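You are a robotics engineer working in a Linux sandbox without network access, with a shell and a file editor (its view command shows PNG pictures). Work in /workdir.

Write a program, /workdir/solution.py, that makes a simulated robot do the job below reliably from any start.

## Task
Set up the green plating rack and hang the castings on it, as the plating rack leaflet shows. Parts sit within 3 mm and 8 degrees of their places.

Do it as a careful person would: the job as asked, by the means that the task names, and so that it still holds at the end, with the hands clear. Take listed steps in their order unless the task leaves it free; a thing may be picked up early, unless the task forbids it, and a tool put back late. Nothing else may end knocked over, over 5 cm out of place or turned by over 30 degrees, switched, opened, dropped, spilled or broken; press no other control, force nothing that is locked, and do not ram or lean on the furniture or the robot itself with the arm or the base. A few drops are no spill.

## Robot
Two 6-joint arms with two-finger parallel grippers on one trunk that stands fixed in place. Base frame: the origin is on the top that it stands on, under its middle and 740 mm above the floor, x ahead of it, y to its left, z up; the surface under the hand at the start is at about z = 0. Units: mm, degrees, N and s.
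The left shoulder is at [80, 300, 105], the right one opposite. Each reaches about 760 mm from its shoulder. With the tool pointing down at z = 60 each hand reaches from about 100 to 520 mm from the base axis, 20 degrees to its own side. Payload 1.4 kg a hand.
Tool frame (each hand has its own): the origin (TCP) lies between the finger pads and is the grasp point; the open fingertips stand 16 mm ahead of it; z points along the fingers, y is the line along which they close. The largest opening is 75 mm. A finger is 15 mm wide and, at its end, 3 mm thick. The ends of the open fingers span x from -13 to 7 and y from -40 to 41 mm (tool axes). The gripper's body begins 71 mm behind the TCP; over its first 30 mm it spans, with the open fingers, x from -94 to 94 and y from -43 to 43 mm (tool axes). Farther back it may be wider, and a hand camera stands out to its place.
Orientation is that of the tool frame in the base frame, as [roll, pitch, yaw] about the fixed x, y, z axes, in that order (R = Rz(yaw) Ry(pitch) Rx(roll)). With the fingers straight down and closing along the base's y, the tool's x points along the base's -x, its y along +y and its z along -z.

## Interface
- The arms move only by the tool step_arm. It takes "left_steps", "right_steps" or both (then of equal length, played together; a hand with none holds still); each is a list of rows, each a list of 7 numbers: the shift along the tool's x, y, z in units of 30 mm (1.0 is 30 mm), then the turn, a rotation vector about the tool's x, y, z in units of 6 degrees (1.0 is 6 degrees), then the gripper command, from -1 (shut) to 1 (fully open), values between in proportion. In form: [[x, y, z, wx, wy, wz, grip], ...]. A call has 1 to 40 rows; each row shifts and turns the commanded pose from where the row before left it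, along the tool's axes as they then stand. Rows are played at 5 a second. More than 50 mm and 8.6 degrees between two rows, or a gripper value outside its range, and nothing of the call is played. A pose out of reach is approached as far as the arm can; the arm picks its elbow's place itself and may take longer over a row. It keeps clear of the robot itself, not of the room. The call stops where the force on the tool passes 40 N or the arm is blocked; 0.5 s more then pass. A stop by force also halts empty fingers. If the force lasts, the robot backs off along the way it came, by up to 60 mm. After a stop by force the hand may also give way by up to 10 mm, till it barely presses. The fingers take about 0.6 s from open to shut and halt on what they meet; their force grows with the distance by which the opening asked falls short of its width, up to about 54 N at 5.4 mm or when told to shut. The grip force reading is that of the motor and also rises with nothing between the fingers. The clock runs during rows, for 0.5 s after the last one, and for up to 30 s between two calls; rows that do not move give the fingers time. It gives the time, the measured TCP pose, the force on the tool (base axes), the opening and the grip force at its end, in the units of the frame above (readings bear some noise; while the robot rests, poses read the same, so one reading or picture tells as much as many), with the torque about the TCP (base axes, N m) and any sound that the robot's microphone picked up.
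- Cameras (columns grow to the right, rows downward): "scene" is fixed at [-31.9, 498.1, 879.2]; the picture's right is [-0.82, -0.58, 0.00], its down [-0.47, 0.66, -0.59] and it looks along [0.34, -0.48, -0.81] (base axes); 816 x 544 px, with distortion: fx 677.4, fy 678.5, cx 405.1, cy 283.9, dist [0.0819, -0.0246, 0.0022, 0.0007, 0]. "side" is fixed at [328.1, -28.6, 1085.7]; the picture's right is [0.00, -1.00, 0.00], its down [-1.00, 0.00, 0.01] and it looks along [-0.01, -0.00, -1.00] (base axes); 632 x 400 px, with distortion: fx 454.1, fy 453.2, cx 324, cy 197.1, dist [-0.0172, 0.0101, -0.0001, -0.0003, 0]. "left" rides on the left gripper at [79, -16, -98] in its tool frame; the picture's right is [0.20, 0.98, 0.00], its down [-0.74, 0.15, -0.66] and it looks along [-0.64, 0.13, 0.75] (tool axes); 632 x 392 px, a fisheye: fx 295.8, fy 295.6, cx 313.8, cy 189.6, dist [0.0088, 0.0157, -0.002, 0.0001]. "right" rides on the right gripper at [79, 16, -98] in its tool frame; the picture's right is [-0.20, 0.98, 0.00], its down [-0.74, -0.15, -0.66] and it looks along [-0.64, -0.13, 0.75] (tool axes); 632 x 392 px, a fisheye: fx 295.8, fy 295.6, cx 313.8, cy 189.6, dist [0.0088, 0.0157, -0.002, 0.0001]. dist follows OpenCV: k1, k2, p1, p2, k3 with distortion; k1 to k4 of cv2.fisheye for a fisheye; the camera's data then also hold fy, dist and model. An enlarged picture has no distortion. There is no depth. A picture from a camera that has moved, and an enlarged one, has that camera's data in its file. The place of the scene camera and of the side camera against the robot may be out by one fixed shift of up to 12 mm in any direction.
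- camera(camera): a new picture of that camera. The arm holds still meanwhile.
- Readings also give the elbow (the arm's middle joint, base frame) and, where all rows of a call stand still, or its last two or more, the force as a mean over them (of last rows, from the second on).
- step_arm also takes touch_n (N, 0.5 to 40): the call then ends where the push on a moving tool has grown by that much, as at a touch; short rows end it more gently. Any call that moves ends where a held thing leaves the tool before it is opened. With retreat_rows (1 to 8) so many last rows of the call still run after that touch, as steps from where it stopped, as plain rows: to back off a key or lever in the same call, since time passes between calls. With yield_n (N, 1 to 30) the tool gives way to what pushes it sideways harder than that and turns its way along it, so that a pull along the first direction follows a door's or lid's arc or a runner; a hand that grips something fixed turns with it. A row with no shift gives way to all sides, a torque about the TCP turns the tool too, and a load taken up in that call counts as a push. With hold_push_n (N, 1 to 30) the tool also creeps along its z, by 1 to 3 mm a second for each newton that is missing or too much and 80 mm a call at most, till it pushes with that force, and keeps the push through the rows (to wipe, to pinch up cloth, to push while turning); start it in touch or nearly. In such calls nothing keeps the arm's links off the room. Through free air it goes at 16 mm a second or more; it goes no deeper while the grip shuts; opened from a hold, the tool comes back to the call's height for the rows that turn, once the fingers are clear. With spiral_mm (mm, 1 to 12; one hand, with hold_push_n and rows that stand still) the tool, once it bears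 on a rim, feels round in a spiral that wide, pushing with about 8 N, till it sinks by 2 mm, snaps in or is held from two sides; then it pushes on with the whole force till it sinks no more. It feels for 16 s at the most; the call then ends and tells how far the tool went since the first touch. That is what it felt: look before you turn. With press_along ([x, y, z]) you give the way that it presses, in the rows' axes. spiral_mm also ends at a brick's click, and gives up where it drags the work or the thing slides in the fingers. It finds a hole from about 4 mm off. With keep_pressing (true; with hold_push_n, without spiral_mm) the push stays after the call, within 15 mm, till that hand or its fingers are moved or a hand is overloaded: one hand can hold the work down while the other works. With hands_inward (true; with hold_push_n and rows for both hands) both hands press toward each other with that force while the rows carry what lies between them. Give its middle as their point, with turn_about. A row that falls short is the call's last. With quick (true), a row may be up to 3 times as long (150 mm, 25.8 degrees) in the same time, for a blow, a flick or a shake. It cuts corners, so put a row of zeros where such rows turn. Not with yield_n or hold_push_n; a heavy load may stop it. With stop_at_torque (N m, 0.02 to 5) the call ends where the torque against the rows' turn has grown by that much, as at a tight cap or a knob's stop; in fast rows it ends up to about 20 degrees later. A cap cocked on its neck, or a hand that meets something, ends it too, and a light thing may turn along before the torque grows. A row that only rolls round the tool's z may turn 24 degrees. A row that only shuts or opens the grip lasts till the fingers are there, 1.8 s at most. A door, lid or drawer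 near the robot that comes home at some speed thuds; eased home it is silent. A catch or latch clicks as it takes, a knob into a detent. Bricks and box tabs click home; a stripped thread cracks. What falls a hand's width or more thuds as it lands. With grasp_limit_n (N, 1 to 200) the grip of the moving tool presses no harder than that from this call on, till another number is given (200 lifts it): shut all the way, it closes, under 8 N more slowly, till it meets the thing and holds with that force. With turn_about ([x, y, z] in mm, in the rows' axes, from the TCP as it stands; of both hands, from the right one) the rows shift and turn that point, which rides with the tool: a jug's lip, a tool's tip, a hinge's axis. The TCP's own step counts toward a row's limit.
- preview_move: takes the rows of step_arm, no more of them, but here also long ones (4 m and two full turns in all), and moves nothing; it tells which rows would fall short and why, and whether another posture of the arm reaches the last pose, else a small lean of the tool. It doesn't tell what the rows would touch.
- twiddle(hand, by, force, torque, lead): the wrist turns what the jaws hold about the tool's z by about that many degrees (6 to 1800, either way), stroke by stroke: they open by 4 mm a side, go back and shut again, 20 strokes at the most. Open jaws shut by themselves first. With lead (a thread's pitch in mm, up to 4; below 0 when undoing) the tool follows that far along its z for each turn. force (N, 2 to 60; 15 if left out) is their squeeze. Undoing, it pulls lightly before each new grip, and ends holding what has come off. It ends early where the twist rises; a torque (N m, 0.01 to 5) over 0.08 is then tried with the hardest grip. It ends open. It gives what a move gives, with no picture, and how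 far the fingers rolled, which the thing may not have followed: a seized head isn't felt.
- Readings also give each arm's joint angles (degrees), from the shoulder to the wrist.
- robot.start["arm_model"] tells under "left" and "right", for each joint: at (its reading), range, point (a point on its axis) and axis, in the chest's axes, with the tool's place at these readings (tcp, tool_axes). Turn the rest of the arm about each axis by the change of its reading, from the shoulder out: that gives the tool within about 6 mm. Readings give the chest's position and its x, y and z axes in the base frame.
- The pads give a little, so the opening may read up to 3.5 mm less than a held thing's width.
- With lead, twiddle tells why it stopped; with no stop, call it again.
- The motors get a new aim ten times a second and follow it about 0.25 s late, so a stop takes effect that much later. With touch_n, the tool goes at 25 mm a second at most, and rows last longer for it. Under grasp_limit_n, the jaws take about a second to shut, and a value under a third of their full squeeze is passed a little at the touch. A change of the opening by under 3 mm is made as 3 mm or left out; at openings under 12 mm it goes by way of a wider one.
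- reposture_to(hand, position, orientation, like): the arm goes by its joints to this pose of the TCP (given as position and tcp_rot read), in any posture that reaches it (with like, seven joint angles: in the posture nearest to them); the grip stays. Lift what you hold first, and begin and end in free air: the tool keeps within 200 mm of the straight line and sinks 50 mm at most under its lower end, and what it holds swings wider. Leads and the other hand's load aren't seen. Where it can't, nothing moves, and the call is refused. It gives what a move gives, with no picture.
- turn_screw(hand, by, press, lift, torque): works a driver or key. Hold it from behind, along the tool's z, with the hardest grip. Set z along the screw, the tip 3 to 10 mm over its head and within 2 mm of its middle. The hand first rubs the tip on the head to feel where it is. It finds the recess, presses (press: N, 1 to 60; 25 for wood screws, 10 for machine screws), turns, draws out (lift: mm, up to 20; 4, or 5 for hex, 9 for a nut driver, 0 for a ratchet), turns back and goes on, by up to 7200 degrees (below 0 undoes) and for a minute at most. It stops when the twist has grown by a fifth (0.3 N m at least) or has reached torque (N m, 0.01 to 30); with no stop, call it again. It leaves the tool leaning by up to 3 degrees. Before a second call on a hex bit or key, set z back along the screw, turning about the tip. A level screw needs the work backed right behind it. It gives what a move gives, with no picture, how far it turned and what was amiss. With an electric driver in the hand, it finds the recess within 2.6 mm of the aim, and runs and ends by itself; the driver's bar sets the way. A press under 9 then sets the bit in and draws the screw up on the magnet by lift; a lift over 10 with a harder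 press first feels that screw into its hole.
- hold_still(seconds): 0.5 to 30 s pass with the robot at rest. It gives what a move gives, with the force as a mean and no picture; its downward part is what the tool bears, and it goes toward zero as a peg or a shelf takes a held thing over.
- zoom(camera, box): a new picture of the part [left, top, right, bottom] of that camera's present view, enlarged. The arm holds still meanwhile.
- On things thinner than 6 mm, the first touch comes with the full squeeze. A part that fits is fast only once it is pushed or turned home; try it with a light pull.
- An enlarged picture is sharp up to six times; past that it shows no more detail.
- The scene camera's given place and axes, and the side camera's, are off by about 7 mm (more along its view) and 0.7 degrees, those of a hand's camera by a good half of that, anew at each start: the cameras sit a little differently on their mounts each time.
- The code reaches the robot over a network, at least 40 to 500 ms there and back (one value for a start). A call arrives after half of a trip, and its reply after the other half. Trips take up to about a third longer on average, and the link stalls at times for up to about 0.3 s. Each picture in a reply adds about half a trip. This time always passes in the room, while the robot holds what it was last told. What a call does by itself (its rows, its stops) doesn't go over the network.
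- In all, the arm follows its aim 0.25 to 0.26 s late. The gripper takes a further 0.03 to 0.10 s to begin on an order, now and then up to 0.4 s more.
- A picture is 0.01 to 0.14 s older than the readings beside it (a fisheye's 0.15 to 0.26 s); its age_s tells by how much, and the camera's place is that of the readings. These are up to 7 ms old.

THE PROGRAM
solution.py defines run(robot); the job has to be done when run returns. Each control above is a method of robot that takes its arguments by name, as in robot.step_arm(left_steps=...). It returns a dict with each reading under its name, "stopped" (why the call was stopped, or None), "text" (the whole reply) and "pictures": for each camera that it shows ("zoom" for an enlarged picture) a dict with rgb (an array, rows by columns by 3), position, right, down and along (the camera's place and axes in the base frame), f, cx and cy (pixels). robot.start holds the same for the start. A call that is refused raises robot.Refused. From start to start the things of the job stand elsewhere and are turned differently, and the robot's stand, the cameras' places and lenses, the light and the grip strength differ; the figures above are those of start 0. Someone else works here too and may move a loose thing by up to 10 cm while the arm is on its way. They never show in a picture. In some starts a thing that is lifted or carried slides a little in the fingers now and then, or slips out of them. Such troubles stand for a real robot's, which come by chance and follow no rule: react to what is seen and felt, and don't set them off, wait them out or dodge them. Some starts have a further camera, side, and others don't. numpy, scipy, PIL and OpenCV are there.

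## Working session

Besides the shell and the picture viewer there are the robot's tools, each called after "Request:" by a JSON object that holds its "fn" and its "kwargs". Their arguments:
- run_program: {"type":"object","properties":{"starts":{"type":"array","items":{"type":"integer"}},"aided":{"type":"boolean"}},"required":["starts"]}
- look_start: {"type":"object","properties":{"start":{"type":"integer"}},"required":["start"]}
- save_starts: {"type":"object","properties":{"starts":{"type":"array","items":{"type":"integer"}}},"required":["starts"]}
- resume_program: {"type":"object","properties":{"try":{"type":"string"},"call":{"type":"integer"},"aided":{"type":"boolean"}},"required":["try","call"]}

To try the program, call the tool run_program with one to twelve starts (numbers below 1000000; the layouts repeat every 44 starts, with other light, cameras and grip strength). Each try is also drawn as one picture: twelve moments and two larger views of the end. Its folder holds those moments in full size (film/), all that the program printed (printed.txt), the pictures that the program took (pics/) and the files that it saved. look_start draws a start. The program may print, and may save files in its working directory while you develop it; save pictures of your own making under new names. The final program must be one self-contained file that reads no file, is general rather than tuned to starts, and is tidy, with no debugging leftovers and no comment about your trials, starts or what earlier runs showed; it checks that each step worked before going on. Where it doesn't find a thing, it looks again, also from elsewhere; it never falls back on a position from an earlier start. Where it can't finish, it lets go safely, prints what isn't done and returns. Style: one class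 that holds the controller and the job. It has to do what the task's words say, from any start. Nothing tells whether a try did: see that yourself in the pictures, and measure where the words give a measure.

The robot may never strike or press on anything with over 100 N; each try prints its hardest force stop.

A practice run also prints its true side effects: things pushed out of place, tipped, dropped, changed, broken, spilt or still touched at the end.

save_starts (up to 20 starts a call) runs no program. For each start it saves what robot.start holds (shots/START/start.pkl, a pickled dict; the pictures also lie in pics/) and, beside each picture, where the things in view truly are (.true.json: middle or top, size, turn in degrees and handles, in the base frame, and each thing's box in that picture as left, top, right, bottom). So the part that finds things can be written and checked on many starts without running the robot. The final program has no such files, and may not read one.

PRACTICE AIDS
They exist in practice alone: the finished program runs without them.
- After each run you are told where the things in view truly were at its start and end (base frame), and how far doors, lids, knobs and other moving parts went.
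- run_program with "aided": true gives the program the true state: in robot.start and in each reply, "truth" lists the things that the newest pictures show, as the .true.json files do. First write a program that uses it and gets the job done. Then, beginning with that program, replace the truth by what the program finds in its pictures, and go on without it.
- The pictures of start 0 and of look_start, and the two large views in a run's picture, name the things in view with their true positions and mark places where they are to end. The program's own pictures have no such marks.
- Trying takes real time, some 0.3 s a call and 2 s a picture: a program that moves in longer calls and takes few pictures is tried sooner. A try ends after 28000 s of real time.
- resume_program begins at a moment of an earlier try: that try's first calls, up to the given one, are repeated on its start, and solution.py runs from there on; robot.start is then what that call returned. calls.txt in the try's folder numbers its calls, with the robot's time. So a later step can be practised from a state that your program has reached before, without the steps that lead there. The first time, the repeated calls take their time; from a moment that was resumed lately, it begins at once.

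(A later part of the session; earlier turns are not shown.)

```bash
cd /workdir && sed -n 1,330p src/p5.py
```

```text
    # ------------------------------------------------------------ planning

    def way_in(self, kind, tool, on_rack):
        """The tool's poses, from far to near, by which it comes to `tool`."""
        if on_rack:
            high = THREADING.get(kind)
            shifts = [(-42, 0, high + 5), (-21, 0, high), (-2, 0, high)] if high else [(-8, 0, 33), (0, 0, 26)]
            shifts = np.array(shifts) @ self.rack.pose[:3, :3].T
        else:
            shifts = np.outer([45, 25, 9], unit(UP - tool[:3, 1] * tool[2, 1]))
        return [frame(*shift) @ tool for shift in shifts] + [tool]

    def best_reach(self, arm, kind, pose, grasp, on_rack, ignored=None):
        """The best tool pose for a grasp on a part at `pose`, with its cost; None if there is no room or reach."""
        others = self.robot_balls([])
        offsets = self.errors[arm.part][:6]
        tools = pose @ LIKENESSES[kind] @ grasp.pose
        q = angles_for(arm.side, tools) - offsets
        costs = 5 * abs(np.arcsin(np.clip(tools[:, 2, 1], -1, 1))) + norm(q[:, 4:] / [70, 120], axis=1)
        costs += max(0, -arm.side * pose[1, 3] - 100) / 60
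        costs[(leeway(q) < .5) | (tools[:, 2, 2] > .1)] = np.inf
        best, least = None, -1.5 - self.daring * (not on_rack)
        for tool, cost in sorted(zip(tools, costs), key=lambda pair: pair[1]):
            if cost >= (best.cost if best else np.inf):
                break
            poses = self.way_in(kind, tool, on_rack)[::-1] + [tool @ frame(z=-BACK_OFF)] * on_rack
            path = angles_for(arm.side, np.array(poses))
            path += self.solve(arm, tool) - path[0]
            spare, room, doubtful = leeway(path).min(), 2.5, False
            if spare < 1:
                continue
            cramped = arm.body_room - min(self.body_gap(arm, angles) for angles in path[[0, -1]])
            cost += max(0, 9 - spare) / 3 + max(0, 65 - path[0, 2]) / 8 + max(0, cramped + 20) / 8
            if cramped > 25 or best and cost >= best.cost:
                continue
            for at, angles in zip(poses, path):
                balls = self.body_balls(arm, angles, at, grasp.width + SPARE_OPENING[on_rack])
                room = self.gap(balls, others, [ignored], room)
                doubtful |= self.clutter_gap(balls, True) < 0
                if room < least and (on_rack or room < least - 5.5 or self.gap(balls * [1, 1, 1, .8], others, [ignored], 0.) < least):
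                    break
            else:
                if on_rack and kind in RADIUS:  # it may sit deeper in the fingers than planned
                    deeper = frame(*self.rack.pose[:3, :3] @ [3, 0, 5]) @ tool
                    cost += 2 - 2 * gap_to(SHAPES['frame'], self.rack.pose, self.body_balls(arm, path[0], deeper, grasp.width + 4), 1.)
                cost += (2.5 - room) / 2 + 4 * doubtful + TIGHT * ((room < 0 or spare < 3 or cramped > 0) + 1. * (room < -1.5))
                if not best or cost < best.cost:
                    best = Bag(tool=tool, cost=cost)
        return best

    def best_turn(self, seat, yaw):
        """The best arm and grasp for turning a hook that stands in its socket by `yaw` off its heading."""
        options = []
        for arm, grasp in itertools.product(self.arms, TURNING_GRASPS):
            reaches = list(itertools.takewhile(bool, (
                self.best_reach(arm, 'hook', self.rack.pose @ seat.pose @ frame(rz=angle), grasp, True, seat.thing)
                for angle in (yaw, yaw / 2, 0))))
            if len(reaches) == 3:
                options.append(Bag(arm=arm, grasp=grasp, cost=grasp.cost + max(reach.cost for reach in reaches)))
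        return cheapest(options)

    def best_seating(self, arm, seat, grasp):
        """How a part held so goes into its seat.  A hook may go in askew if it can be turned afterwards."""
        for yaw in sorted(range(-120, 121, 10), key=abs) if seat.kind == 'hook' else [0]:
            reach = self.best_reach(arm, seat.kind, self.rack.pose @ seat.aim @ frame(rz=yaw), grasp, True, arm.held)
            if reach and (yaw == 0 or self.best_turn(seat, yaw)):
                reach.cost += abs(yaw) / 30 + 2 * (yaw != 0)
                return reach
        return None

    def free_places(self, thing):
        """Poses on the bare table at which a part could be set down, or a casting fall over, nearest first."""
        points, others = SHAPES[thing.kind].balls[:, :3], np.vstack([MAST, FEET])
        points = np.vstack([points, RADIUS.get(thing.kind, 0) * CORNERS * [1.5, .5, 0]])
        rests = resting(thing.kind)
        now = 1 if thing.kind == 'hook' else int(np.argmax([rest[2, :3] @ thing.pose[2, :3] for rest in rests]))
        spots = np.mgrid[170:490:45., -400:410:40.].reshape(2, -1).T
        for spot in sorted(spots, key=lambda spot: norm(spot - thing.pose[:2, 3])):
            for number, yaw in itertools.product({0, now}, range(0, 360, 30)):
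                pose = frame(*spot, rz=yaw) @ rests[number]
                around = np.c_[apply(pose, points)[:, :2], np.full((len(points), 2), 20)]
                if self.open_table[map_cells(around)].all() and self.gap(around, others, [thing], 0.) >= 0:
                    yield pose

    def tries_with(self, arm, grasp, pose):
        return sum(.5 + (tried.arm is arm and tried.grasp is grasp) for tried in self.tries if norm(tried.at - pose[:3, 3]) < 15)

    def plan(self, seat):
        """Which part to take for a seat, with which arm and grasp, and where to set it down first if need be."""
        kind = seat.kind
        finals = [(arm, grasp, reach.cost) for arm, grasp in itertools.product(self.arms, GRASPS[kind])
                  if (reach := self.best_seating(arm, seat, grasp))]

        def picks(thing, pose, choices):
            return [Bag(arm=arm, grasp=grasp, thing=thing, via=None,
                        cost=cost + grasp.cost + reach.cost + pose[0, 3] / 100 + 4 * self.tries_with(arm, grasp, pose))
                    for arm, grasp, cost in choices if (reach := self.best_reach(arm, kind, pose, grasp, False, thing))]

        options = [pick for thing in self.loose(kind) for pick in picks(thing, thing.pose, finals)]
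        if not finals or any(pick.cost < TIGHT for pick in options):
            return cheapest(options)
        for thing in self.loose(kind):
            shifts = itertools.product(self.arms, SHIFTING_GRASPS[kind], [0])
            firsts = sorted(picks(thing, thing.pose, shifts), key=lambda pick: pick.cost)[:16]
            found = 0
            for pose in self.free_places(thing) if firsts else ():
                first, down = next(((pick, reach) for pick in firsts if (
                    reach := self.best_reach(pick.arm, kind, pose, righted(pick.grasp), False, thing))), (None, None))
                if first:
                    second = cheapest(picks(thing, pose, finals))
                    onward = second.cost if second else 4 * TIGHT - min(150, norm((pose - thing.pose)[:3, 3])) / 20
                    options.append(Bag(**{**vars(first), 'via': pose, 'cost': (first.cost + down.cost) / 2 + onward}))
                    found += (onward < TIGHT) + bool(second) / 2
                if found > 15:
                    break
            if any(pick.cost < .7 * TIGHT for pick in options):
                break
        return cheapest(options)

    # ------------------------------------------------------------ taking and placing

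    def sight_part(self, arm, thing, near, first):
        """Measures a part anew, around the point `near`, with a hand's camera; tells whether it is still there."""
        shape, is_bar, doubt = CLOSE_UPS[thing.kind], thing.kind == 'bar', 4. if first else 1.5
        points = apply(thing.pose, shape.balls[:, :3])
        view = self.look_at(arm.name, points[norm(points - near, axis=1) < 75], (5 + 4 * doubt) * (1 + is_bar), 3)
        hidden = self.masked_for(view, thing)
        turns = {'bar': [.4, .4, doubt / 2], 'hook': [1, 1, 2 * doubt]}.get(thing.kind, [.2] * 3)
        around = [frame(*shift) @ thing.pose for shift in itertools.product((-2.5 * doubt, 0, 2.5 * doubt), repeat=3)]
        searches = [([thing.pose], [doubt, doubt, doubt / 2, *turns]), (around, [1.25 * doubt] * 3 + [1, 1, 2 * doubt])]
        found = likeliest((best_fit(view, shape, *search, hidden) for search in searches), shape.colour)
        if not found or abs((found.pose - thing.pose)[:3, 3]).max() > doubt * (2 + 4 * found.score) \
                or first and is_bar and not bar_ends_show(view, found.pose, hidden):
            return False
        in_hand = inv(self.tool_pose(arm)) @ found.pose
        if first:
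            self.correct_arm(arm, apply(found.pose @ inv(thing.pose), near), near)
        thing.pose = self.tool_pose(arm) @ in_hand
        return True

    @staticmethod
    def holds_well(arm):
        return -3.5 < arm.opening - arm.width < 2

    def sight_held(self, arm, view=None, margin=.12):
        """Measures how the part lies between the fingers, allowing for its having tipped there."""
        kind, tool = arm.held.kind, self.tool_pose(arm)
        if not self.holds_well(arm):
            raise Setback(f'the {arm.name} hand has lost the {kind}')
        points = apply(arm.hold, SHAPES[kind].balls[:, :3])
        view = view or self.look_at(arm.name, apply(tool, points[points[:, 0] > -45]), 10, 3)
        self.carry_along()
        hidden = self.masked_for(view, arm.held)

        def tipped(tip, turns):
            guess = frame(z=12, ry=tip) @ frame(z=-12) @ arm.hold
            return fit(view, CLOSE_UPS[kind], tool @ guess, spread([2.5, .5, 2.5, *turns], inv(guess) @ frame(z=12)), hidden)

        askew = 3 if kind in RADIUS else .5
        ways = [(0, [.15] * 3)] * (kind in RADIUS) + [(tip, [askew, 5, askew]) for tip in sorted(range(-75, 76, 15), key=abs)]
        found = likeliest(itertools.starmap(tipped, ways), SHAPES[kind].colour, margin)
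        if not found:
            raise Setback(f'the {kind} has shifted in the {arm.name} hand')
        arm.hold = inv(tool) @ found.pose
        self.carry_along()
        return found

    def watch(self, arm, thing, tool):
        """Stands the idle arm where its camera will see from the side a part that `arm` brings to the rack."""
        idle, goal, shape = self.other(arm), self.solve(arm, tool), SHAPES[thing.kind]
        if arm.held:
            thing.pose = tool @ arm.hold
        middle = thing.pose[:3, 3]
        busy_ray = unit(middle - (tool @ arm.mount)[:3, 3])
        others = self.room_for(arm, tool)

        def promise(q):
            camera = self.tool_pose(idle, q) @ idle.mount
            seen = apply(inv(camera), middle)
            framed = seen[2] > 0 and (abs(seen[:2] / seen[2] - [0, -.2]) < [.6, .25]).all()
            return framed * norm(np.cross(busy_ray, unit(middle - camera[:3, 3])))

        def merit(q):
            posed = self.tool_pose(idle, q)
            balls = self.body_balls(idle, q, posed, idle.opening)
            if balls[:, 2].min() < 95 or self.gap(balls, others, [thing], 20., True) < 20:
                return -1.
            view = Bag(name=idle.name, rgb=np.zeros((200, 200)), f=500., centre=np.zeros(2), pose=posed @ idle.mount)
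            view.centre = 100 - project(view, middle)
            view.hidden = self.robot_mask(view, [(idle, q, posed), (arm, goal, tool)])
            shown, whole = (len(outline(view, shape, thing.pose, hidden)[0])
                            for hidden in (self.masked_for(view, thing), 0 * view.hidden))
            return promise(q) * shown / max(1, whole)

        best, best_merit = idle.q, merit(idle.q) if promise(idle.q) else 0.
        if best_merit < .18:
            around = np.random.default_rng(0).uniform([-35, -3, -25, -35, -35, -100], [35, 45, 25, 3, 35, 100], (3000, 6))
            postures = (q for q in PARKED + [self.idle_swing(idle, self.rack.pose) + 12 * idle.side, 0, 0, 0, 0, 0] + around
                        if promise(q) > .5)
            merits = ((q, value) for q in postures if (value := merit(q)) >= 0)
            best = max([(best, best_merit + .05), *itertools.islice(merits, 20)], key=lambda pair: pair[1])[0]
        self.carry_along()
        if best is not idle.q:
            self.travel(idle, best)

    def sight_at_rack(self, arm, thing, free=False):
        """Measures a part against the rack: across its line of sight with this hand, and along it with the other."""
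        shape = CLOSE_UPS[thing.kind]
        self.carry_along()
        try:
            side_view = self.sight_rack(self.other(arm), thing.pose[:3, 3])
            side_pose = inv(self.rack.pose) @ side_view.pose
        except Setback:
            side_view = None
        view = self.sight_rack(arm)
        expected = thing.pose
        if arm.held:
            found = self.sight_held(arm, view, .12 * (thing.kind not in RADIUS))
        else:
            ways = [[1.5] * 3 + [.15] * 3] * (thing.kind in RADIUS) + [[far] * 3 + SEAT_PLAY[thing.kind] for far in (1.5, 5)]
            found = likeliest((fit(view, shape, thing.pose, spread(way), self.masked_for(view, thing)) for way in ways),
                              shape.colour)
        if not found:
            return False
        if thing.kind in RADIUS and not free:  # it may have tipped on its prong, so its size tells little
            ray = unit((found.pose - view.pose)[:3, 3])
            found.pose = frame(*ray * (ray @ (expected - found.pose)[:3, 3])) @ found.pose
        if side_view:
            side_view.pose = self.rack.pose @ side_pose
            side_view.hidden = self.robot_mask(side_view)
            found = self.refit(side_view, shape, thing, found, view)
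        thing.on_rack = inv(self.rack.pose) @ found.pose
        if arm.held:
            arm.hold = inv(self.tool_pose(arm)) @ found.pose
        self.carry_along()
        return True

    def refit(self, view, shape, thing, found, first_view):
        """Improves a fit, chiefly along the line of sight of the view that it came from."""
        camera = apply(inv(found.pose), first_view.pose[:3, 3])
        spot = np.array([0, 60 * np.sign(camera[1]) * (thing.kind == 'bar'), 0])
        ray = unit(spot - camera)
        turns = [.15] * 3 if thing.kind in RADIUS else [.4 * play for play in SEAT_PLAY[thing.kind]]
        cov = found.cov + spread([.35] * 3 + turns, frame(*spot))
        cov[:3, :3] += 3 ** 2 * np.outer(ray, ray)
        better = fit(view, shape, found.pose, cov, self.masked_for(view, thing), (7, 5, 4, 3, 3))
        return better if better.score > GOOD_SCORE[shape.colour] else found

    def pick(self, arm, thing, grasp):
        """Closes a hand on a part, looking at it twice on the way."""
        on_rack = thing.seat is not None
        reach = self.best_reach(arm, thing.kind, thing.pose, grasp, on_rack, thing)
        if not reach:
            raise Setback(f'no room to take the {thing.kind}')
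        self.make_way(arm, reach.tool)
        self.get_in_step(arm, afresh=True)
        grip = inv(thing.pose) @ reach.tool
        self.travel(arm, self.solve(arm, self.way_in(thing.kind, reach.tool, on_rack)[0]), grasp.width + SPARE_OPENING[on_rack])
        arm.way_out = [self.tool_pose(arm)]
        for first, part in ((True, slice(1, -1)), (False, slice(-1, None))):
            if on_rack:
                self.sight_rack(arm)
            elif not self.sight_part(arm, thing, reach.tool[:3, 3], first):
                self.empty_places.append(thing.pose[:3, 3])
                self.forget(thing)
                raise Setback(f'the {thing.kind} is not where it was')
            self.glide(arm, self.way_in(thing.kind, thing.pose @ grip, on_rack)[part], 7.)
        target = thing.pose @ grip
        if norm((self.tool_pose(arm) - target)[:3, 3]) > 6:
            self.in_doubt = True
            raise Setback(f'something is in the way to the {thing.kind}')
        self.settle(arm, target, target @ frame(z=12), [1.2, 1.8, 1.2, 2.5, 3, 2.5])
        hold = inv(self.tool_pose(arm)) @ thing.pose
        arm.held, arm.width = thing, grasp.width
        arm.hold = arm.first_hold = grasp.righting @ frame(*(hold - inv(grip))[:3] @ grip[:, 3] * [1, 0, 1]) @ inv(grip)
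        self.set_grip(arm, 0)
        if not self.holds_well(arm):
            raise Setback(f'the fingers missed the {thing.kind}')

    def lift(self, arm):
        tool = self.tool_pose(arm)
        heights = [height for height in (20, 45) if leeway(self.solve(arm, frame(z=height) @ tool)) > 0]
        self.glide(arm, [frame(z=max(heights, default=10)) @ tool], 10., free=False)
        arm.way_out = []
        if arm.held.kind not in RADIUS or not self.holds_well(arm):
            self.sight_held(arm)

    def let_go(self, arm):
        self.carry_along()
        thing, arm.held = arm.held, None
        thing.on_rack = inv(self.rack.pose) @ thing.pose
        self.set_grip(arm, arm.width + SPARE_OPENING[bool(thing.seat)])
        arm.way_out = [self.tool_pose(arm) @ frame(z=-BACK_OFF)]
        if thing.seat and thing.kind in RADIUS:  # it rolls to the middle of its prong, and the fingers follow it there
            aside = np.clip((inv(self.rack.pose) @ thing.pose - thing.seat.pose)[1, 3], -4, 4)
            follow = frame(*self.rack.pose[:3, :3] @ [-1.5, .6 - aside, 0]) @ self.tool_pose(arm)
            arm.way_out = [follow @ frame(z=-back) for back in (1.5, BACK_OFF)]
        self.back_out(arm)

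    def back_out(self, arm):
        """Leaves the way it came.  A held part is first raised on the spot, so that it catches on nothing."""
        poses, arm.way_out = [pose for pose in arm.way_out if leeway(self.solve(arm, pose)) > 0], []
        if poses and arm.held:
            tool = self.tool_pose(arm)
            raised = frame(z=max(0, (poses.pop(0) - tool)[2, 3])) @ tool
            self.glide(arm, [raised], 5., free=False)
            self.settle(arm, raised, frame(*raised[:3, 3]), [4, 3, 2.5, 5, 5, 5], False)
        if poses:
            self.glide(arm, poses, 10., free=False)

    def touch_down(self, arm, target):
        """Lowers the tool through `target` until it stays behind its command; gives how high above it that is."""
        for height in (2, -3, -8, -13):
            self.glide(arm, [frame(z=height) @ target], 3., free=False)
            reached = self.tool_pose(arm)[2, 3] - target[2, 3]
            if reached > height + 3:
                break
        return reached

    def set_down(self, arm, places):
        """Sets the held part on the table, at the handiest of these places; one that has tipped is swung down."""
        thing, places = arm.held, list(places)
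        for hold in [arm.hold, arm.first_hold] + [inv(grasp.pose) for grasp in GRASPS[thing.kind] if thing.kind in RADIUS]:
            grasp = Bag(pose=inv(hold), width=arm.width)
            reaches = (self.best_reach(arm, thing.kind, pose, grasp, False, thing) for pose in places)
            if reach := cheapest(itertools.islice(filter(None, reaches), 15)):
                break
        else:
            raise Setback(f'no room to set the {thing.kind} down')
        target, tip = reach.tool, twist(arm.hold @ inv(hold)) * (thing.kind not in RADIUS)
```

```bash
cd /workdir && sed -n 331,640p src/p5.py
```

```text
        lowest = min(SHAPES[thing.kind].balls[:, :3], key=lambda point: apply(target @ arm.hold, point)[2])
        ends = [apply(target @ frame(*share * tip) @ hold, lowest) for share in np.linspace(1, 0, 6)]
        swing = [frame(*ends[-1] - end) @ target for end in ends if ends[-1][2] - end[2] > 10] + [frame(z=10) @ target]
        self.make_way(arm, target)
        self.travel(arm, self.solve(arm, frame(z=25 / len(swing)) @ swing[0]))
        arm.way_out = [frame(z=35) @ target]
        self.glide(arm, swing, free=False)
        self.settle(arm, swing[-1], frame(*(swing[-1] @ hold)[:3, 3]), [5, 5, 8, 1.5, 1.5, 5], False)
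        if self.touch_down(arm, target) > 12:
            self.open_table[map_cells(apply(target @ hold, SHAPES[thing.kind].balls[:, :3]))] = False
            raise Setback(f'something is in the way of the {thing.kind}')
        self.drive(arm, [arm.q + self.errors[arm.part][12:18] * arm.play], 3., free=False)  # eases the pressure
        self.in_doubt |= hold is not arm.hold
        arm.hold = hold
        self.let_go(arm)
        thing.pose = frame(*(thing.pose - target @ hold)[:2, 3]) @ target @ hold
        self.set_aside.append((thing.kind, thing.pose))

    def bring(self, arm, place, tolerance=None, about=np.eye(4), look=False, pace=6., free=True):
        """Brings the held part to a pose in the rack's frame, with a fresh look if asked; tells whether it got there."""
        self.glide(arm, [self.rack.pose @ place @ inv(arm.hold)], pace, free)
        if norm(self.held_miss(arm, place, inv(arm.hold))[:3]) > 7:
            return False
        hold = arm.hold
        if look:
            self.sight_at_rack(arm, arm.held, free)
        if not tolerance:
            return True
        if norm(twist(inv(hold) @ arm.hold)[3:]) > 12:  # too much to make up for so near to the rack
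            arm.hold = hold
            return False
        point = self.rack.pose @ frame(*(place @ about)[:3, 3])
        self.settle(arm, self.rack.pose @ place @ inv(arm.hold), point, tolerance, free)
        return (abs(self.held_miss(arm, place, about)) < np.add(tolerance, 1.3)).all()

    def held_miss(self, arm, place, about=np.eye(4)):
        """How far the held part's point `about` is from where it would be at `place`, in the rack's axes."""
        point = self.rack.pose @ frame(*(place @ about)[:3, 3])
        return twist(inv(point) @ self.tool_pose(arm) @ arm.hold @ inv(self.rack.pose @ place) @ point)

    def lay_bar(self, arm, place):
        """Dips the bar's near end into its pocket, slides it to the pocket's end wall, and lowers the far end."""
        end = np.sign(inv(arm.hold)[1, 3])
        corner = frame(0, end * 115.5, -9)

        def tilted(along, up, tilt):
            return place @ corner @ frame(0, end * along, up, rx=-end * tilt) @ inv(corner)

        return (self.bring(arm, tilted(-5.5, 23, 3), look=True)
                and self.bring(arm, tilted(-5.5, 18.5, 3), [.6, 2, 1.8, .8, 2, .5], corner)
                and self.bring(arm, tilted(-5, 9, 3), [.8, 3, 2.5, .8, 2, .4], frame(y=-end * 60), free=False)
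                and self.bring(arm, tilted(2, 8, 3), pace=3., free=False)
                and self.bring(arm, tilted(1.5, 0, 0), pace=3., look=True, free=False)
                and abs(self.held_miss(arm, place)[2:4]) @ [1, 2] < 9)

    def hang_casting(self, arm, place):
        """Threads the casting over the prong's lip and lowers it on to the prong."""
        high = THREADING[arm.held.kind]
        if not (self.bring(arm, frame(-21, 0, high) @ place, [4, 1.8, 1.8, 4, 3, 3])
                and self.bring(arm, frame(-2, 0, high) @ place, [2, 2, 3, 4, 2.5, 2], look=True)):
            return False
        self.bring(arm, frame(-.3, .5, 5) @ place, [.6, 1.2, 2, 4, 2.5, 2], look=True, pace=3., free=False)
        if self.held_miss(arm, place)[0] > -5:
            self.bring(arm, frame(-.3, .5, 1.3) @ place, [1, 1.5, 1.3, 4, 2.5, 2], pace=3., free=False)
        return (abs(self.held_miss(arm, place)[:3]) < [5, 4, 4]).all()

    def plant_hook(self, arm, place):
        """Lowers the hook's stem into the socket, aiming anew whenever it lands on the rim."""
        tip = frame(z=-24)
        dips = (self.bring(arm, frame(z=20.5) @ place, [.5, .5, 2, 1, 1, 3], tip, look=True)
                and self.bring(arm, frame(z=9) @ place, [1, 1, 3, 1, 1, 3], tip, pace=3., free=False) for _ in range(4))
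        return (self.bring(arm, frame(z=26) @ place, [1, 1, 3, 1, 1, 3], tip, look=True) and any(dips)
                and self.bring(arm, frame(z=-1) @ place, pace=3., look=True, free=False)
                and (abs(self.held_miss(arm, place)) < [3, 3, 6, 7, 7, 15]).all())

    def seat_part(self, arm, seat):
        """Carries the held part to its seat, puts it in and lets go."""
        thing = arm.held
        put = {'bar': self.lay_bar, 'hook': self.plant_hook}.get(seat.kind, self.hang_casting)
        for _ in range(5):
            reach = self.best_seating(arm, seat, Bag(pose=inv(arm.hold), width=arm.width))
            if not reach:
                break
            place = inv(self.rack.pose) @ reach.tool @ arm.hold
            way = self.way_in(seat.kind, reach.tool, True)
            self.make_way(arm, reach.tool)
            self.travel(arm, self.solve(arm, way[0]))
            self.watch(arm, thing, way[-2])
            hold = arm.hold
            if not self.attempt(self.sight_held, arm, self.sight_rack(arm)) or abs(twist(inv(hold) @ arm.hold)).max() > 7:
                arm.hold = hold  # the leaflet behind the rack can mislead, so look again over the table
                self.park(arm)
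                self.sight_held(arm)
                continue
            target = self.rack.pose @ place @ inv(arm.hold)
            if abs(twist(inv(reach.tool) @ target)).max() > 7:
                continue
            arm.way_out = self.way_in(seat.kind, target, True)[-2::-1]
            if put(arm, place):
                thing.seat, seat.thing, thing.on_rack = seat, thing, place
                self.let_go(arm)
                return
            self.back_out(arm)
        raise Setback(f'the {seat.kind} does not go into its seat')

    def seat_miss(self, seat):
        """How far, in mm and in degrees, a seat's part was last seen from its place."""
        off = inv(seat.pose) @ seat.thing.on_rack
        angle = np.degrees(np.arccos(min(1, abs(off[0, 0])))) if seat.kind in RADIUS else norm(twist(off)[3:])
        return norm(off[:3, 3]), angle

    def inspect(self, arm, seat):
        """Checks that a part has stayed in its seat: with the hands' cameras, or else with the fixed ones."""
        if not self.sight_at_rack(arm, seat.thing):
            self.review()
        elif seat.kind in RADIUS:
            seat.thing.on_rack = seat.pose

    def remeasure(self, thing, views):
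        """The pose of a part on the rack that suits all these views best.  A casting may be anywhere on its prong."""
        shape, masks = SHAPES[thing.kind], [self.masked_for(view, thing) for view in views]
        guesses, results = [thing.on_rack], []
        if thing.kind in RADIUS:
            guesses = [thing.seat.pose @ frame(x, .6, rz=yaw) for x in np.linspace(-6, 6, 9) for yaw in (0, -14, 14)]
        for guess in guesses:
            known = Bag(pose=self.rack.pose @ guess, cov=spread([1, .6, .3, *SEAT_PLAY[thing.kind]]))
            hits = count = 0
            for view, hidden in zip(views, masks):
                found = fit(view, shape, known.pose, known.cov, hidden, (5, 4, 3, 3), known.pose)
                known = found if found.count > 25 and found.score > GOOD_SCORE[shape.colour] else known
                hits, count = hits + found.score * found.count, count + found.count
            results.append(Bag(pose=known.pose, score=hits / (count + 10), count=count))
        for view, hidden in zip(views, masks):
            if shape.colour == 'silver' and view.name in self.backdrops:  # the label's letters also fit a silver outline
                new = changes(view, self.backdrops[view.name])
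                for found in results:
                    found.score += (filled(view, shape, found.pose, hidden, new) - .37) / len(views)
        return max(zip(results, guesses), key=lambda pair: pair[0].score - abs(twist(inv(thing.seat.pose) @ pair[1])).sum() / 200)[0]

    def review_seat(self, seat, views):
        """Measures a seat's part.  One that was thought to be there may be gone, and one that was thought lost be there."""
        thing = seat.thing or Bag(kind=seat.kind, pose=self.rack.pose @ seat.pose, seat=seat, on_rack=seat.pose)
        found = self.remeasure(thing, views)
        if found.score > (.55 if SHAPES[seat.kind].colour == 'silver' else .3) + .35 * (not seat.thing):
            self.things += [thing] * (not seat.thing)
            seat.thing, thing.on_rack = thing, inv(self.rack.pose) @ found.pose
        elif seat.thing and found.count > 40:
            print(f'a {seat.kind} has left its seat')
            self.forget(thing)

    def review(self):
        """Measures all that is on the rack with the fixed cameras, which see best how far along its prong a casting is."""
        self.uncover(self.rack.pose)
        views = [view for name in self.fixed if (view := self.gauged_view(name))]
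        for seat in self.seats:
            if seat.thing or seat.attempts and self.missing(seat.kind):
                self.review_seat(seat, views)
        if not self.seated('large hoop'):
            self.backdrops = {view.name: view for view in views}
        self.carry_along()

    def turn_hook(self, seat):
        """Takes a hook that stands in its socket by the collar, and turns its curl to the back."""
        yaw = heading(seat.thing.on_rack)
        turn = self.best_turn(seat, yaw)
        if not turn:
            raise Setback('no room to turn the hook')
        arm = turn.arm
        self.pick(arm, seat.thing, turn.grasp)
        tool = self.tool_pose(arm)
        axis = frame(*(tool @ arm.hold)[:3, 3])
        yaw = heading(inv(self.rack.pose) @ tool @ arm.hold)
        self.glide(arm, [axis @ frame(rz=-angle) @ inv(axis) @ tool for angle in np.linspace(0, yaw, 8)[1:]], 10., free=False)
        self.bring(arm, frame(z=-.5) @ seat.pose, [2, 2, 1.5, 3, 3, 1.2], free=False)
        self.let_go(arm)
        self.inspect(arm, seat)

    def take_hold(self, seat):
        """Closes the handier hand on a part that is on the rack, and gives that arm."""
        choice = cheapest([Bag(arm=arm, grasp=grasp, cost=grasp.cost + reach.cost)
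                           for arm, grasp in itertools.product(self.arms, GRASPS[seat.kind])
                           if (reach := self.best_reach(arm, seat.kind, seat.thing.pose, grasp, True, seat.thing))])
        if not choice:
            raise Setback(f'no room to put the {seat.kind} right')
        self.pick(choice.arm, seat.thing, choice.grasp)
        return choice.arm

    def shift_casting(self, seat):
        """Moves a casting along its prong, and turns it square."""
        arm = self.take_hold(seat)
        self.bring(arm, frame(z=4) @ seat.thing.on_rack, pace=3., free=False)
        self.bring(arm, frame(0, .5, 4) @ seat.aim, [.5, 1.2, 2, 4, 1.5, 1.5], pace=3.)
        self.bring(arm, frame(0, .5, 1.3) @ seat.aim, [1, 1.5, 1.3, 4, 2.5, 2], pace=3., free=False)
        self.let_go(arm)
        self.inspect(arm, seat)

    def take_out(self, seat):
        """Takes a part that does not sit well off the rack again."""
        arm = self.take_hold(seat)
        arm.held.seat = seat.thing = None
        arm.way_out = self.way_in(seat.kind, self.tool_pose(arm), True)[-2::-1]
        self.back_out(arm)
        self.sight_held(arm)

    # ------------------------------------------------------------ the job

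    def is_done(self, seat, limits=(2.2, 5.5)):
        return bool(seat.thing) and (np.array(self.seat_miss(seat)) < limits).all()

    def needs_work(self, seat):
        blocked = seat.base and not seat.base.thing or any(other.thing and other.base is seat for other in self.seats)
        return not self.is_done(seat) and not blocked and seat.attempts < ATTEMPTS

    def fetch(self, seat):
        """Takes up a part for a seat, or moves one to where it can be taken up the right way."""
        self.daring = 0.
        plan = not self.in_doubt and self.plan(seat)
        if not plan:
            self.survey()
            while not (plan := self.plan(seat)) and self.daring < 6:
                self.daring += 2
        if not plan:
            seat.attempts += 3
            self.review()
            raise Setback(f'no {seat.kind} can be taken')
        self.tries.append(Bag(kind=seat.kind, arm=plan.arm, grasp=plan.grasp, at=plan.thing.pose[:3, 3]))
        self.pick(plan.arm, plan.thing, plan.grasp)
        self.lift(plan.arm)
        if plan.via is not None:
            self.set_down(plan.arm, [plan.via])

    def work_on(self, seat):
        if any(arm.held for arm in self.arms):
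            raise Setback('a hand is not free')
        if seat.thing:
            {'bar': self.take_out, 'hook': self.turn_hook}.get(seat.kind, self.shift_casting)(seat)
        else:
            self.fetch(seat)
        for arm in self.arms:
            if arm.held:
                self.seat_part(arm, seat)
                self.inspect(arm, seat)

    def free_hand(self, arm):
        """Brings a hand clear and empty."""
        if arm.held and arm.held.seat:
            self.let_go(arm)
        if arm.held and not self.holds_well(arm):
            self.forget(arm.held)
            arm.held = None
            self.set_grip(arm, arm.width + SPARE_OPENING[True])
        self.back_out(arm)
        if arm.held:
            self.set_down(arm, self.free_places(arm.held))

    def unload(self, arm):
        """Lets go of a part that cannot be carried to a free place, as low as there is room to go."""
        others, tool = self.robot_balls([self.other(arm)]), self.tool_pose(arm)
        path = (self.solve(arm, frame(z=-down) @ tool) for down in range(5, 400, 5))
        path = list(itertools.takewhile(lambda q: leeway(q) > 0 and self.gaps_at(arm, q, others, False).min() > 0, path))
        if path:
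            self.drive(arm, path, 10., free=False)
        self.let_go(arm)

    def attempt(self, step, *arguments, tries=1):
        """Runs a step, again after a setback if there are tries left, and tells whether it came through."""
        for _ in range(tries):
            try:
                step(*arguments)
                return True
            except (Setback, self.robot.Refused, *FAILED_MEASURES) as setback:
                print(setback)
        return False

    def complete(self, seats):
        """Works on these seats, and checks them, till none needs any more."""
        while any(self.needs_work(seat) for seat in seats):
            for seat in seats:
                while self.needs_work(seat):
                    seat.attempts += 1
                    if not self.attempt(self.work_on, seat):
                        self.recover()
                        if seat.thing:
                            break
            self.attempt(self.review, tries=2)

    def recover(self):
        self.in_doubt = True
        for arm in self.arms:
            if not self.attempt(self.free_hand, arm, tries=4) and arm.held:
                self.attempt(self.unload, arm)

    def run(self):
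        for arm in self.arms:
            self.attempt(self.raise_arm, arm)
        if self.attempt(self.get_ready, tries=3):
            for step in range(len(PARTS)):
                self.complete([seat for seat in self.seats if seat.kind in PARTS[:step + 1]])
        for seat in self.seats:
            if not self.is_done(seat, (3, 8)):
                print(f'not done: a {seat.kind} is', 'not quite in its place' if seat.thing else 'missing from the rack')


def run(robot):
    PlatingRackJob(robot).run()
```

```bash
cd /workdir && cat src/p1.py
```

```text
# ---------------------------------------------------------------- shapes
# A shape has edges (rows of point, tangent, two limits for the outward normal, radius), convex hulls that
# paint it into a picture, and rounded boxes (pose, half sizes and radius) for keeping clear of it.

CORNERS = np.array(list(itertools.product((-1., 1.), repeat=3)))


def edge_rows(points, tangent, limit_a=0., limit_b=0., radius=0.):
    rows = np.zeros((len(points), 13))
    rows[:, :3], rows[:, 3:6], rows[:, 6:9], rows[:, 9:12], rows[:, 12] = points, tangent, limit_a, limit_b, radius
    return rows


def dotted(a, b, spacing):
    count = max(1, round(norm(b - a) / spacing))
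    return a + (b - a) * ((np.arange(count) + .5) / count)[:, None]


def convex(points, spacing=3., radius=0.):
    points = np.array(points, float)
    hull, edges = ConvexHull(points), []
    for i, neighbours in enumerate(hull.neighbors):
        for j in neighbours[neighbours > i]:
            m, n = hull.equations[[i, j], :3]
            if m @ n < .9999:
                a, b = points[np.intersect1d(hull.simplices[i], hull.simplices[j])]
                edges.append(edge_rows(dotted(a, b, spacing), unit(b - a), m - n * (m @ n), n - m * (m @ n), radius))
    return Bag(edges=np.vstack(edges), hulls=[points], boxes=[])


def brick(corner_a, corner_b, spacing=3., radius=.5):
    middle, half = np.add(corner_a, corner_b) / 2, abs(np.subtract(corner_a, corner_b)) / 2 - radius
    return Bag(edges=convex(middle + CORNERS * half, spacing, radius).edges,
               hulls=[middle + CORNERS * (half + .7 * radius)], boxes=[(frame(*middle), [*half, radius])])


def rod(a, b, radius, spacing=4., ends=False):
    a, b = np.array(a, float), np.array(b, float)
    pose, along = frame(*(a + b) / 2), unit(b - a)
    first = unit(np.cross(along, np.eye(3)[np.argmin(abs(along))]))
    pose[:3, :3] = np.array([first, np.cross(along, first), along]).T
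    angles = np.arange(16)[:, None] * np.pi / 8
    spokes = np.cos(angles) * pose[:3, 0] + np.sin(angles) * pose[:3, 1]
    edges = [edge_rows(dotted(a, b, spacing), along, radius=radius)]
    if ends:
        edges += [edge_rows(end + radius * spokes, np.cross(along, spokes), way, spokes)
                  for end, way in ((a, -along), (b, along))]
    size = [radius / 4, radius / 4, max(0, norm(b - a) / 2 - .75 * radius), .75 * radius]
    return Bag(edges=np.vstack(edges), hulls=[np.vstack([a + radius * spokes, b + radius * spokes])],
               boxes=[(pose, size if ends else [0, 0, norm(b - a) / 2, radius])])


def union(pieces, colour, coloured_from=-np.inf, sheen=0.):
    """A shape that is bare steel up to x = coloured_from, and looks grey at angles whose sine is below `sheen`."""
    boxes = [box for piece in pieces for box in piece.boxes]
    hulls = np.array([np.resize(hull, (32, 3)) for piece in pieces for hull in piece.hulls])
    low, high = hulls.min((0, 1)), hulls.max((0, 1))
    edges = np.vstack([piece.edges for piece in pieces])
    sparse = np.unique((edges[:, :3] / 6).round(), axis=0, return_index=True)[1]
    return Bag(edges=edges, hulls=hulls, colour=colour, coloured_from=coloured_from, sheen=sheen,
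               middle=(low + high) / 2, half=(high - low) / 2, balls=edges[sparse][:, [0, 1, 2, 12]],
               box_poses=np.array([inv(pose) for pose, _ in boxes]), box_sizes=np.array([size for _, size in boxes]))


# The rack's frame has its origin under the middle of its plate, x to the back and y to the left.
POCKETS = [(-59.9, 77.06), (-14.9, 127.06), (30.1, 177.06)]  # x and top, from the low bar to the top bar
POCKET_DEPTH = 15.
POST_X, POST_Y, POST_TOP = 64., 108., 215.
PRONGS = (-78., -26., 26., 78.)
RADIUS = {'ring': 11.7, 'medium hoop': 15., 'large hoop': 18.}
WALL = 2.3


def rack_shape():
    pieces = [rod([63.9, -POST_Y, 190.3], [63.9, POST_Y, 190.3], 3.7)]
    rail_tops = [(x + 5.8, top - 19) for x, top in POCKETS[1:]] + [(67.2, 187.3)]
    for side in (-1, 1):
        y = side * POST_Y
        pieces += [rod([POST_X, y, 12], [POST_X, y, 193], 3.77), rod([-69.2, y, 12], [-58.4, y, 58], 3.77),
                   rod([POST_X, y, 193.3], [POST_X, y, POST_TOP], 6.76, 2, ends=True)]
        for (x, top), (rail_x, rail_z) in zip(POCKETS, rail_tops):
            pieces += [brick([x - 7.46, side * 100.1, top - 22.7], [x + 7.46, side * 119.8, top]),
                       rod([x + 6.3, y, top - 19], [rail_x, y, rail_z], 3.77)]
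        for x in (-70, POST_X):
            pieces[0].boxes += brick([x - 8, y - 8, 0], [x + 8, y + 8, 10]).boxes
    pieces[0].boxes += brick([-85, -125, -9], [85, 125, 4]).boxes
    return union(pieces, 'green')


def bar_shape(with_body, with_prongs):
    """Origin in its middle, y along it, prongs toward -x; with the edges of its green body, its bare prongs or both."""
    body = [brick([-3, -115.5, -9], [3, 115.5, 9], 2, .9)]
    prongs = [brick([-25, y - 2.5, -9], [end, y + 2.5, top], 1.5, .2)
              for y in PRONGS for end, top in ((-3, -7), (-23.4, -3.5))]
    for piece in body * (not with_body) + prongs * (not with_prongs):
        piece.edges = piece.edges[:0]
    shape = union(body + prongs, 'green', -3.1, .27 * with_prongs)
    shape.balls = np.vstack([shape.balls, [[x, y, -6.5, 2.5] for x in (-22.5, -13) for y in PRONGS]])
    return shape


def casting_shape(radius, colour):
    """Origin in the middle, axis along x.  The more its rim mirrors the room, the smaller it looks."""
    scale = {'copper': 1.006, 'gold': 1.002, 'silver': .995}[colour]
    section = [(way * x, scale * (radius - depth)) for way in (-1, 1)
               for x, depth in ((3.3, WALL), (3.55, 1.4), (3.15, .35), (1.1, 0))]
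    angles = np.linspace(0, 2 * np.pi, 25)
    pieces = [convex([[x, r * np.cos(a), r * np.sin(a)] for x, r in section for a in pair], 1.6)
              for pair in zip(angles, angles[1:])]
    pieces[0].boxes = [(frame(rx=angle), [2.5, radius - 1, .4 * radius - 1, 1]) for angle in (0, 45, 90, 135)]
    return union(pieces, colour)


def hook_shape():
    """Origin in the middle of the collar, stem toward -z, curl toward +x."""
    curl = [[13 - 13 * np.cos(a), 0, 26 + 13 * np.sin(a)] for a in np.linspace(0, np.pi, 9)]
    wire = [[0, 0, 6.9]] + curl
    pieces = [brick([-5.9, -5.9, -6.9], [5.9, 5.9, 6.9], 1.5), rod([0, 0, -23.8], [0, 0, -6.9], 2.9, 1.5, ends=True),
              rod(curl[-1], [26, 0, 16], 2.75, 1.5, ends=True)]
    return union(pieces + [rod(a, b, 2.75, 1.5) for a, b in zip(wire, wire[1:])], 'copper')


SHAPES = {'frame': rack_shape(), 'bar': bar_shape(True, False), 'prongs': bar_shape(False, True), 'hook': hook_shape(),
          'ring': casting_shape(RADIUS['ring'], 'copper'),
          'medium hoop': casting_shape(RADIUS['medium hoop'], 'gold'),
          'large hoop': casting_shape(RADIUS['large hoop'], 'silver'),
          'tray': union([brick([-80, -76, 0], [80, 76, 12])], 'pale')}
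CLOSE_UPS = {**SHAPES, 'bar': bar_shape(True, True)}

# A finger's cross-sections in the tool frame, less their rounding: z, from x, to x, inner and outer face.
FINGER = np.array([[15.3, -2.9, 5.8, .76, 2.3], [6, -11.8, 6.3, .65, 3.8], [-8, -22.6, 6.2, .8, 6],
                   [-22, -34.8, 7, 1.6, 10.1], [-36, -50.2, 6.8, 3.2, 16.4], [-52, -94, 7.3, 3.2, 26],
                   [-66, -94, 7.3, 3.2, 27]])
FINGER_ROUNDING = .7


@functools.lru_cache
def hand_shape(opening):
    """The hand as its own camera sees it, with the edges of the fingers' ends."""
    pieces = [convex([[x, way * (opening / 2 + y), cut[0]] for cut in pair for x in cut[1:3] for y in cut[3:]],
                     1.5, FINGER_ROUNDING) for way in (-1, 1) for pair in zip(FINGER, FINGER[1:])]
    shape = union(pieces + [brick([-94, -66, -88], [9, 66, -58])], 'dark')
    shape.edges = shape.edges[shape.edges[:, 2] > -33]
    return shape


@functools.lru_cache
def hand_balls(side, opening):
    """Balls (x, y, z, radius) that cover the hand, with a margin that grows away from the fingertips."""
    balls = []
    for z in (15.3, 11.5, 7, 1, -6, -15, -25, -36, -44, -52, -64):
        low, high, inner, outer = (np.interp(-z, -FINGER[:, 0], FINGER[:, k]) for k in range(1, 5))
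        margin = FINGER_ROUNDING + .08 * (16 - z)
        balls += [[x, way * (opening / 2 + y), z, margin] for way in (-1, 1) for y in (inner, outer)
                  for x in np.linspace(low, high, 2 + int((high - low) / (7 + 2 * margin)))]
    balls += [[x, y, -74, 20] for x in np.linspace(-83, -4, 5) for y in np.linspace(-32, 32, 4)]
    balls += [[-44, 0, z, 42] for z in (-105, -135, -166)]
    balls += [[-15 + 103 * k, -18 * side * k, -120 + 12 * k, 16] for k in np.linspace(0, .8, 6)]
    return np.array(balls + [[88, -18 * side, -108, 24]])


def link_balls(frames):
    """Balls that cover an arm from its foot to its wrist, and the motor that stands out there."""
    at = frames[:, :3, 3]
    spine = [at[0] * [1, 1, .4], at[1], at[2], apply(frames[2], [-60, 0, 50]), at[3], at[4]]
    return np.array([[*(a + (b - a) * k), 50] for a, b in zip(spine, spine[1:])
                     for k in np.linspace(0, 1, 2 + int(norm(b - a) / 45))]
                    + [[*apply(frames[4], [-out, 0, 0]), 43] for out in (42, 68)])


def box_distance(points, half):
    outside = abs(points) - half
    return norm(np.maximum(outside, 0), axis=-1) + np.minimum(outside.max(-1), 0)


def gap_to(shape, pose, balls, enough):
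    """The least distance from the balls to a shape, or `enough` where it is more."""
    points = (balls[:, :3] - pose[:3, 3]) @ pose[:3, :3]
    near = box_distance(points - shape.middle, shape.half) - balls[:, 3] < enough + shape.half.max() / 5
    if not near.any():
        return enough
    local = points[near] @ shape.box_poses[:, :3, :3].transpose(0, 2, 1) + shape.box_poses[:, None, :3, 3]
    sizes = shape.box_sizes[:, None]
    return min(enough, (box_distance(local, sizes[..., :3]) - sizes[..., 3] - balls[near, 3]).min())
```

```bash
cd /workdir && cat fk.sh && ./fk.sh 7 23 2>&1 | tail -30; cat a32.py; cat fake.py
```

```text
#!/bin/bash
export OMP_NUM_THREADS=1; echo $@ | tr ' ' '\n' | xargs -P2 -n1 python3 fake.py > /tmp/f1 2>&1; grep -c " ok " /tmp/f1; sed -E 's/via [a-z]( x[0-9])?(, )?//g' /tmp/f1 | grep -vE "ok [0-9]+s (T h( x2)?)?(, )?$" | cut -c1-200
1
23 [381, -273, -1] 'NOPLAN 2' 4s 
7 [388, 83, -3] ok 102s T b, no clear way for left arm, T r, 
# reach of horizontal bar grasps
from fake import *
j=make('23');print(j.errors[-3:],[ (t.pose[:2,3].round(),round(heading(t.pose))) for t in j.loose('bar')])
j.things=[j.rack];j.clutter_depth[:]=-200;j.errors[:54]=0
for s in j.seats[:2]: j.note('bar',s.pose);t=j.things[-1];t.seat=s;s.thing=t;t.on_rack=s.pose
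G={(al,tilt,end):grasp(frame(0,end*al,0)@frame(ry=-90)@frame(rz=-90*end),tilt,1,12,18,0) for al in (0,52,-52) for tilt in (-30,-15,0,15,30,45) for end in (1,-1)}
for x,y,rz in ((381,-273,0),(459,71,0),(480,0,0),(480,130,0),(400,-170,0),(400,200,0),(350,60,0),(300,0,0)):
    j.errors[-3:]=x,y,rz;j.carry_along()
    for n in (2,1,0):
        s=j.seats[n];keep=j.things;j.things=keep[:n+1]
        old=[r.cost for a in j.arms for g in GRASPS['bar'] if (r:=j.best_seating(a,s,g))]
        R=sorted((r.cost,a.name[0],k) for a in j.arms for k,g in G.items() if (r:=j.best_seating(a,s,g)));j.things=keep
        print((x,y),n,'old',len(old),round(min(old,default=99)),'new',len(R),' '.join(f'{a}{k[0]}/{k[1]}/{k[2]}:{c:.0f}' for c,a,k in R[:7]))
"""fake.py start[m]... : planning-only run on a saved layout (m: co-worker moves rack/tray)"""
from v import *
import dv
OUT=[]
dv.print=lambda *a:OUT.append(' '.join(map(str,a)))
class Rb:
    class Refused(Exception): pass
class Fake(PlatingRackJob):
    def drive(s,arm,path,pace=30.,free=True): arm.q=np.clip(path[-1],LOWEST,HIGHEST);arm.opening=arm.width if arm.held else arm.grip;s.n+=1;s.carry_along()
    def settle(s,arm,t,*a): s.drive(arm,[s.solve(arm,t)])
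    def set_grip(s,arm,o): arm.grip=arm.opening=o
    def get_in_step(s,*a,**k): pass
    def holds_well(s,arm): return True
    def sight_part(s,arm,t,near,d):
        if d: t.pose=frame(*s.rng.normal(0,[1.5,1.5,0]))@t.pose
        return True
    def sight_held(s,*a): s.carry_along()
    def sight_rack(s,*a): s.carry_along()
    def lift(s,arm):
        super().lift(arm)
        if arm.held.kind in RADIUS: arm.hold=frame(*s.rng.normal(0,[1.5,0,1.5]))@arm.hold
    def sight_at_rack(s,arm,t,*a): s.carry_along();return True
    def touch_down(s,arm,t): s.glide(arm,[t]);OUT.append('via '+arm.held.kind[0]);return 0
    def survey(s): s.in_doubt=False;s.uncover(s.rack.pose)
    def review(s): s.uncover(s.rack.pose)
    def plan(s,seat):
        t=time.time();p=super().plan(seat)
        if p and p.cost>=TIGHT: OUT.append('T '+seat.kind[0])
        if time.time()-t>25: OUT.append('slow '+seat.kind[0])
        if not p and s.daring>=6: pickle.dump((vars(s)|{'robot':0},seat),open(f'/tmp/fk{s.tag}.pkl','wb'));raise KeyError(f'NOPLAN {[x is seat for x in s.seats].index(True)}')
        return p
    def hang_casting(s,arm,place):
        if arm.held.kind[0]=='l' and abs(place[1,3])>50:
            t=place@inv(arm.hold);P=hand_shape(36.).edges;P=np.c_[apply(t,P[:,:3]),P[:,12]]
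            d=next((d for d in range(8) if min(gap_to(SHAPES['frame'],np.eye(4),P+[d,0,z,0],9) for z in (1,5,10))<.5),9)
            if d<4: OUT.append(f'{arm.name[0]}{place[1,3]:.0f} roll{np.degrees(np.arcsin(t[2,1])):.0f} d{d}')
        return super().hang_casting(arm,place)
    def recover(s):
        s.bad+=1
        if s.bad>7: pickle.dump((vars(s)|{'robot':0},None),open(f'/tmp/fk{s.tag}.pkl','wb'));raise KeyError('BAD')
        super().recover()
def state(tag):
    j=object.__new__(Fake);st,seat=pickle.load(open(f'/tmp/fk{tag}.pkl','rb'));vars(j).update(st);j.robot=Rb();return j,seat
def make(tag):
    n=int(tag.rstrip('mnf'));r=Rb();r.start=pickle.load(open(f'shots/{n}/start.pkl','rb'));j=Fake(r);j.tag=tag;j.n=j.bad=0;j.rng=g=np.random.default_rng([n,*map(ord,tag)]);T={}
    for p in glob.glob(f'shots/{n}/**/*.true.json',recursive=True):
        J=json.load(open(p))
        for t in (J if isinstance(J,list) else J['things']): T[t['name'],tuple(t['centre'])]=t
    for t in T.values():
        k=next(k for k in('frame',*PARTS) if t['name'].endswith(k));P=frame(*t['centre'],rz=t['yaw']+90)
        if k=='frame': j.errors[-3:]=*P[:2,3],heading(P);j.things.insert(0,j.rack)
        else: j.note(k,P@frame(11*(k=='bar'),ry=90*(k=='ring' and P[2,3]<6)))
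    j.carry_along();m=np.mean([t.pose[:3,3] for t in j.loose('medium hoop')],0);l=np.mean([t.pose[:3,3] for t in j.loose('large hoop')],0)
    j.note('tray',frame(*m[:2],rz=np.degrees(np.arctan2(*(l-m)[1::-1]))-90)@frame(0,3.8));H=[]
    for name in j.fixed:
        p=j.lenses[name];K=np.array([[p['f'],0,p['cx']],[0,p['fy'],p['cy']],[0,0,1]]);v=mkview(dict(p,rgb=cv2.undistort(p['rgb'],K,np.array(p['dist']))));v.name=name;v.hidden=j.robot_mask(v)
        f=fit(v,SHAPES['frame'],j.rack.pose,spread([8,8,10,.6,.6,.6],inv(j.rack.pose)@v.pose),v.hidden);v.pose=j.rack.pose@inv(f.pose)@v.pose
        v.bare,v.taken,v.plain=table_and_clutter(v);v.known=v.hidden.copy();j.overviews.append(v)
    j.map_clutter()
    for v in j.overviews:
        for b in j.warm_blobs(v):
            if j.missing('hook') and 45<b.length<80 and b.width<45 and j.clutter_at(b.middle)<22 and b.middle[1]<330:
                f=j.identify(v,'hook',b)
                if f.score>.6: j.note('hook',frame(z=6.5-f.pose[2,3])@f.pose)
    j.map_clutter()
    def free(t,P,m):
        b=SHAPES[t.kind].balls[:,:3] if t.kind!='frame' else SHAPES['tray'].balls[:,:3]*[85/80,125/76,1];b=np.c_[apply(P,b)[:,:2],np.full((len(b),2),m)];return j.gap(b,MAST,[t],0.)>=0
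    while j.missing('hook'):
        P=frame(*g.uniform([110,-330],[450,100]),rz=g.uniform(0,360))@resting('hook')[g.integers(2)]
        if free(Bag(kind='hook'),P,12): j.note('hook',P)
    t={'m':j.rack,'n':j.loose('tray')[0]}.get(tag[-1])
    for _ in range(300*bool(t)):
        a=g.uniform(0,6.3);P=frame(*g.uniform(30,80)*np.array([np.cos(a),np.sin(a)]))@t.pose@frame(rz=g.uniform(-8,8))
        if free(t,P,5):
            t.pose=P;j.errors[-3:]=*j.rack.pose[:2,3],heading(j.rack.pose);j.open_table|=ndimage.binary_dilation(j.open_table,iterations=6);break
    for k in RADIUS if tag[-1]=='f' else ():
        t=j.loose(k)[0]
        while 1:
            P=frame(*g.uniform([170,-230],[400,100]),3.5,ry=90)
            if free(t,P,4): t.pose=P;break
    for a in j.arms: j.errors[a.part][:6]=g.normal(0,1.7,6);a.q=PARKED.copy()
    return j
if __name__=='__main__':
  for tag in sys.argv[1:]:
    t0=time.time();j=make(tag);OUT.clear();r='ok'
    try:
        for k in range(5): j.complete([s for s in j.seats if s.kind in PARTS[:k+1]])
        if not all(j.is_done(s) for s in j.seats): r='UNDONE'
    except KeyError as e: r=e
    sys.stdout.write(f"{tag} {j.errors[-3:].round().astype(int).tolist()} {r} {time.time()-t0:.0f}s "+', '.join(o.replace('the ','')+(f' x{OUT.count(o)}' if OUT.count(o)>1 else '') for o in dict.fromkeys(OUT))+'\n');sys.stdout.flush()
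```

```bash
cd /workdir && ./mk.sh && cat t.py
```

```text
2309 solution.py
NOSIDE=True;MAXBAD=14;ATTEMPTS=10
def main(j):
    j.run()
```

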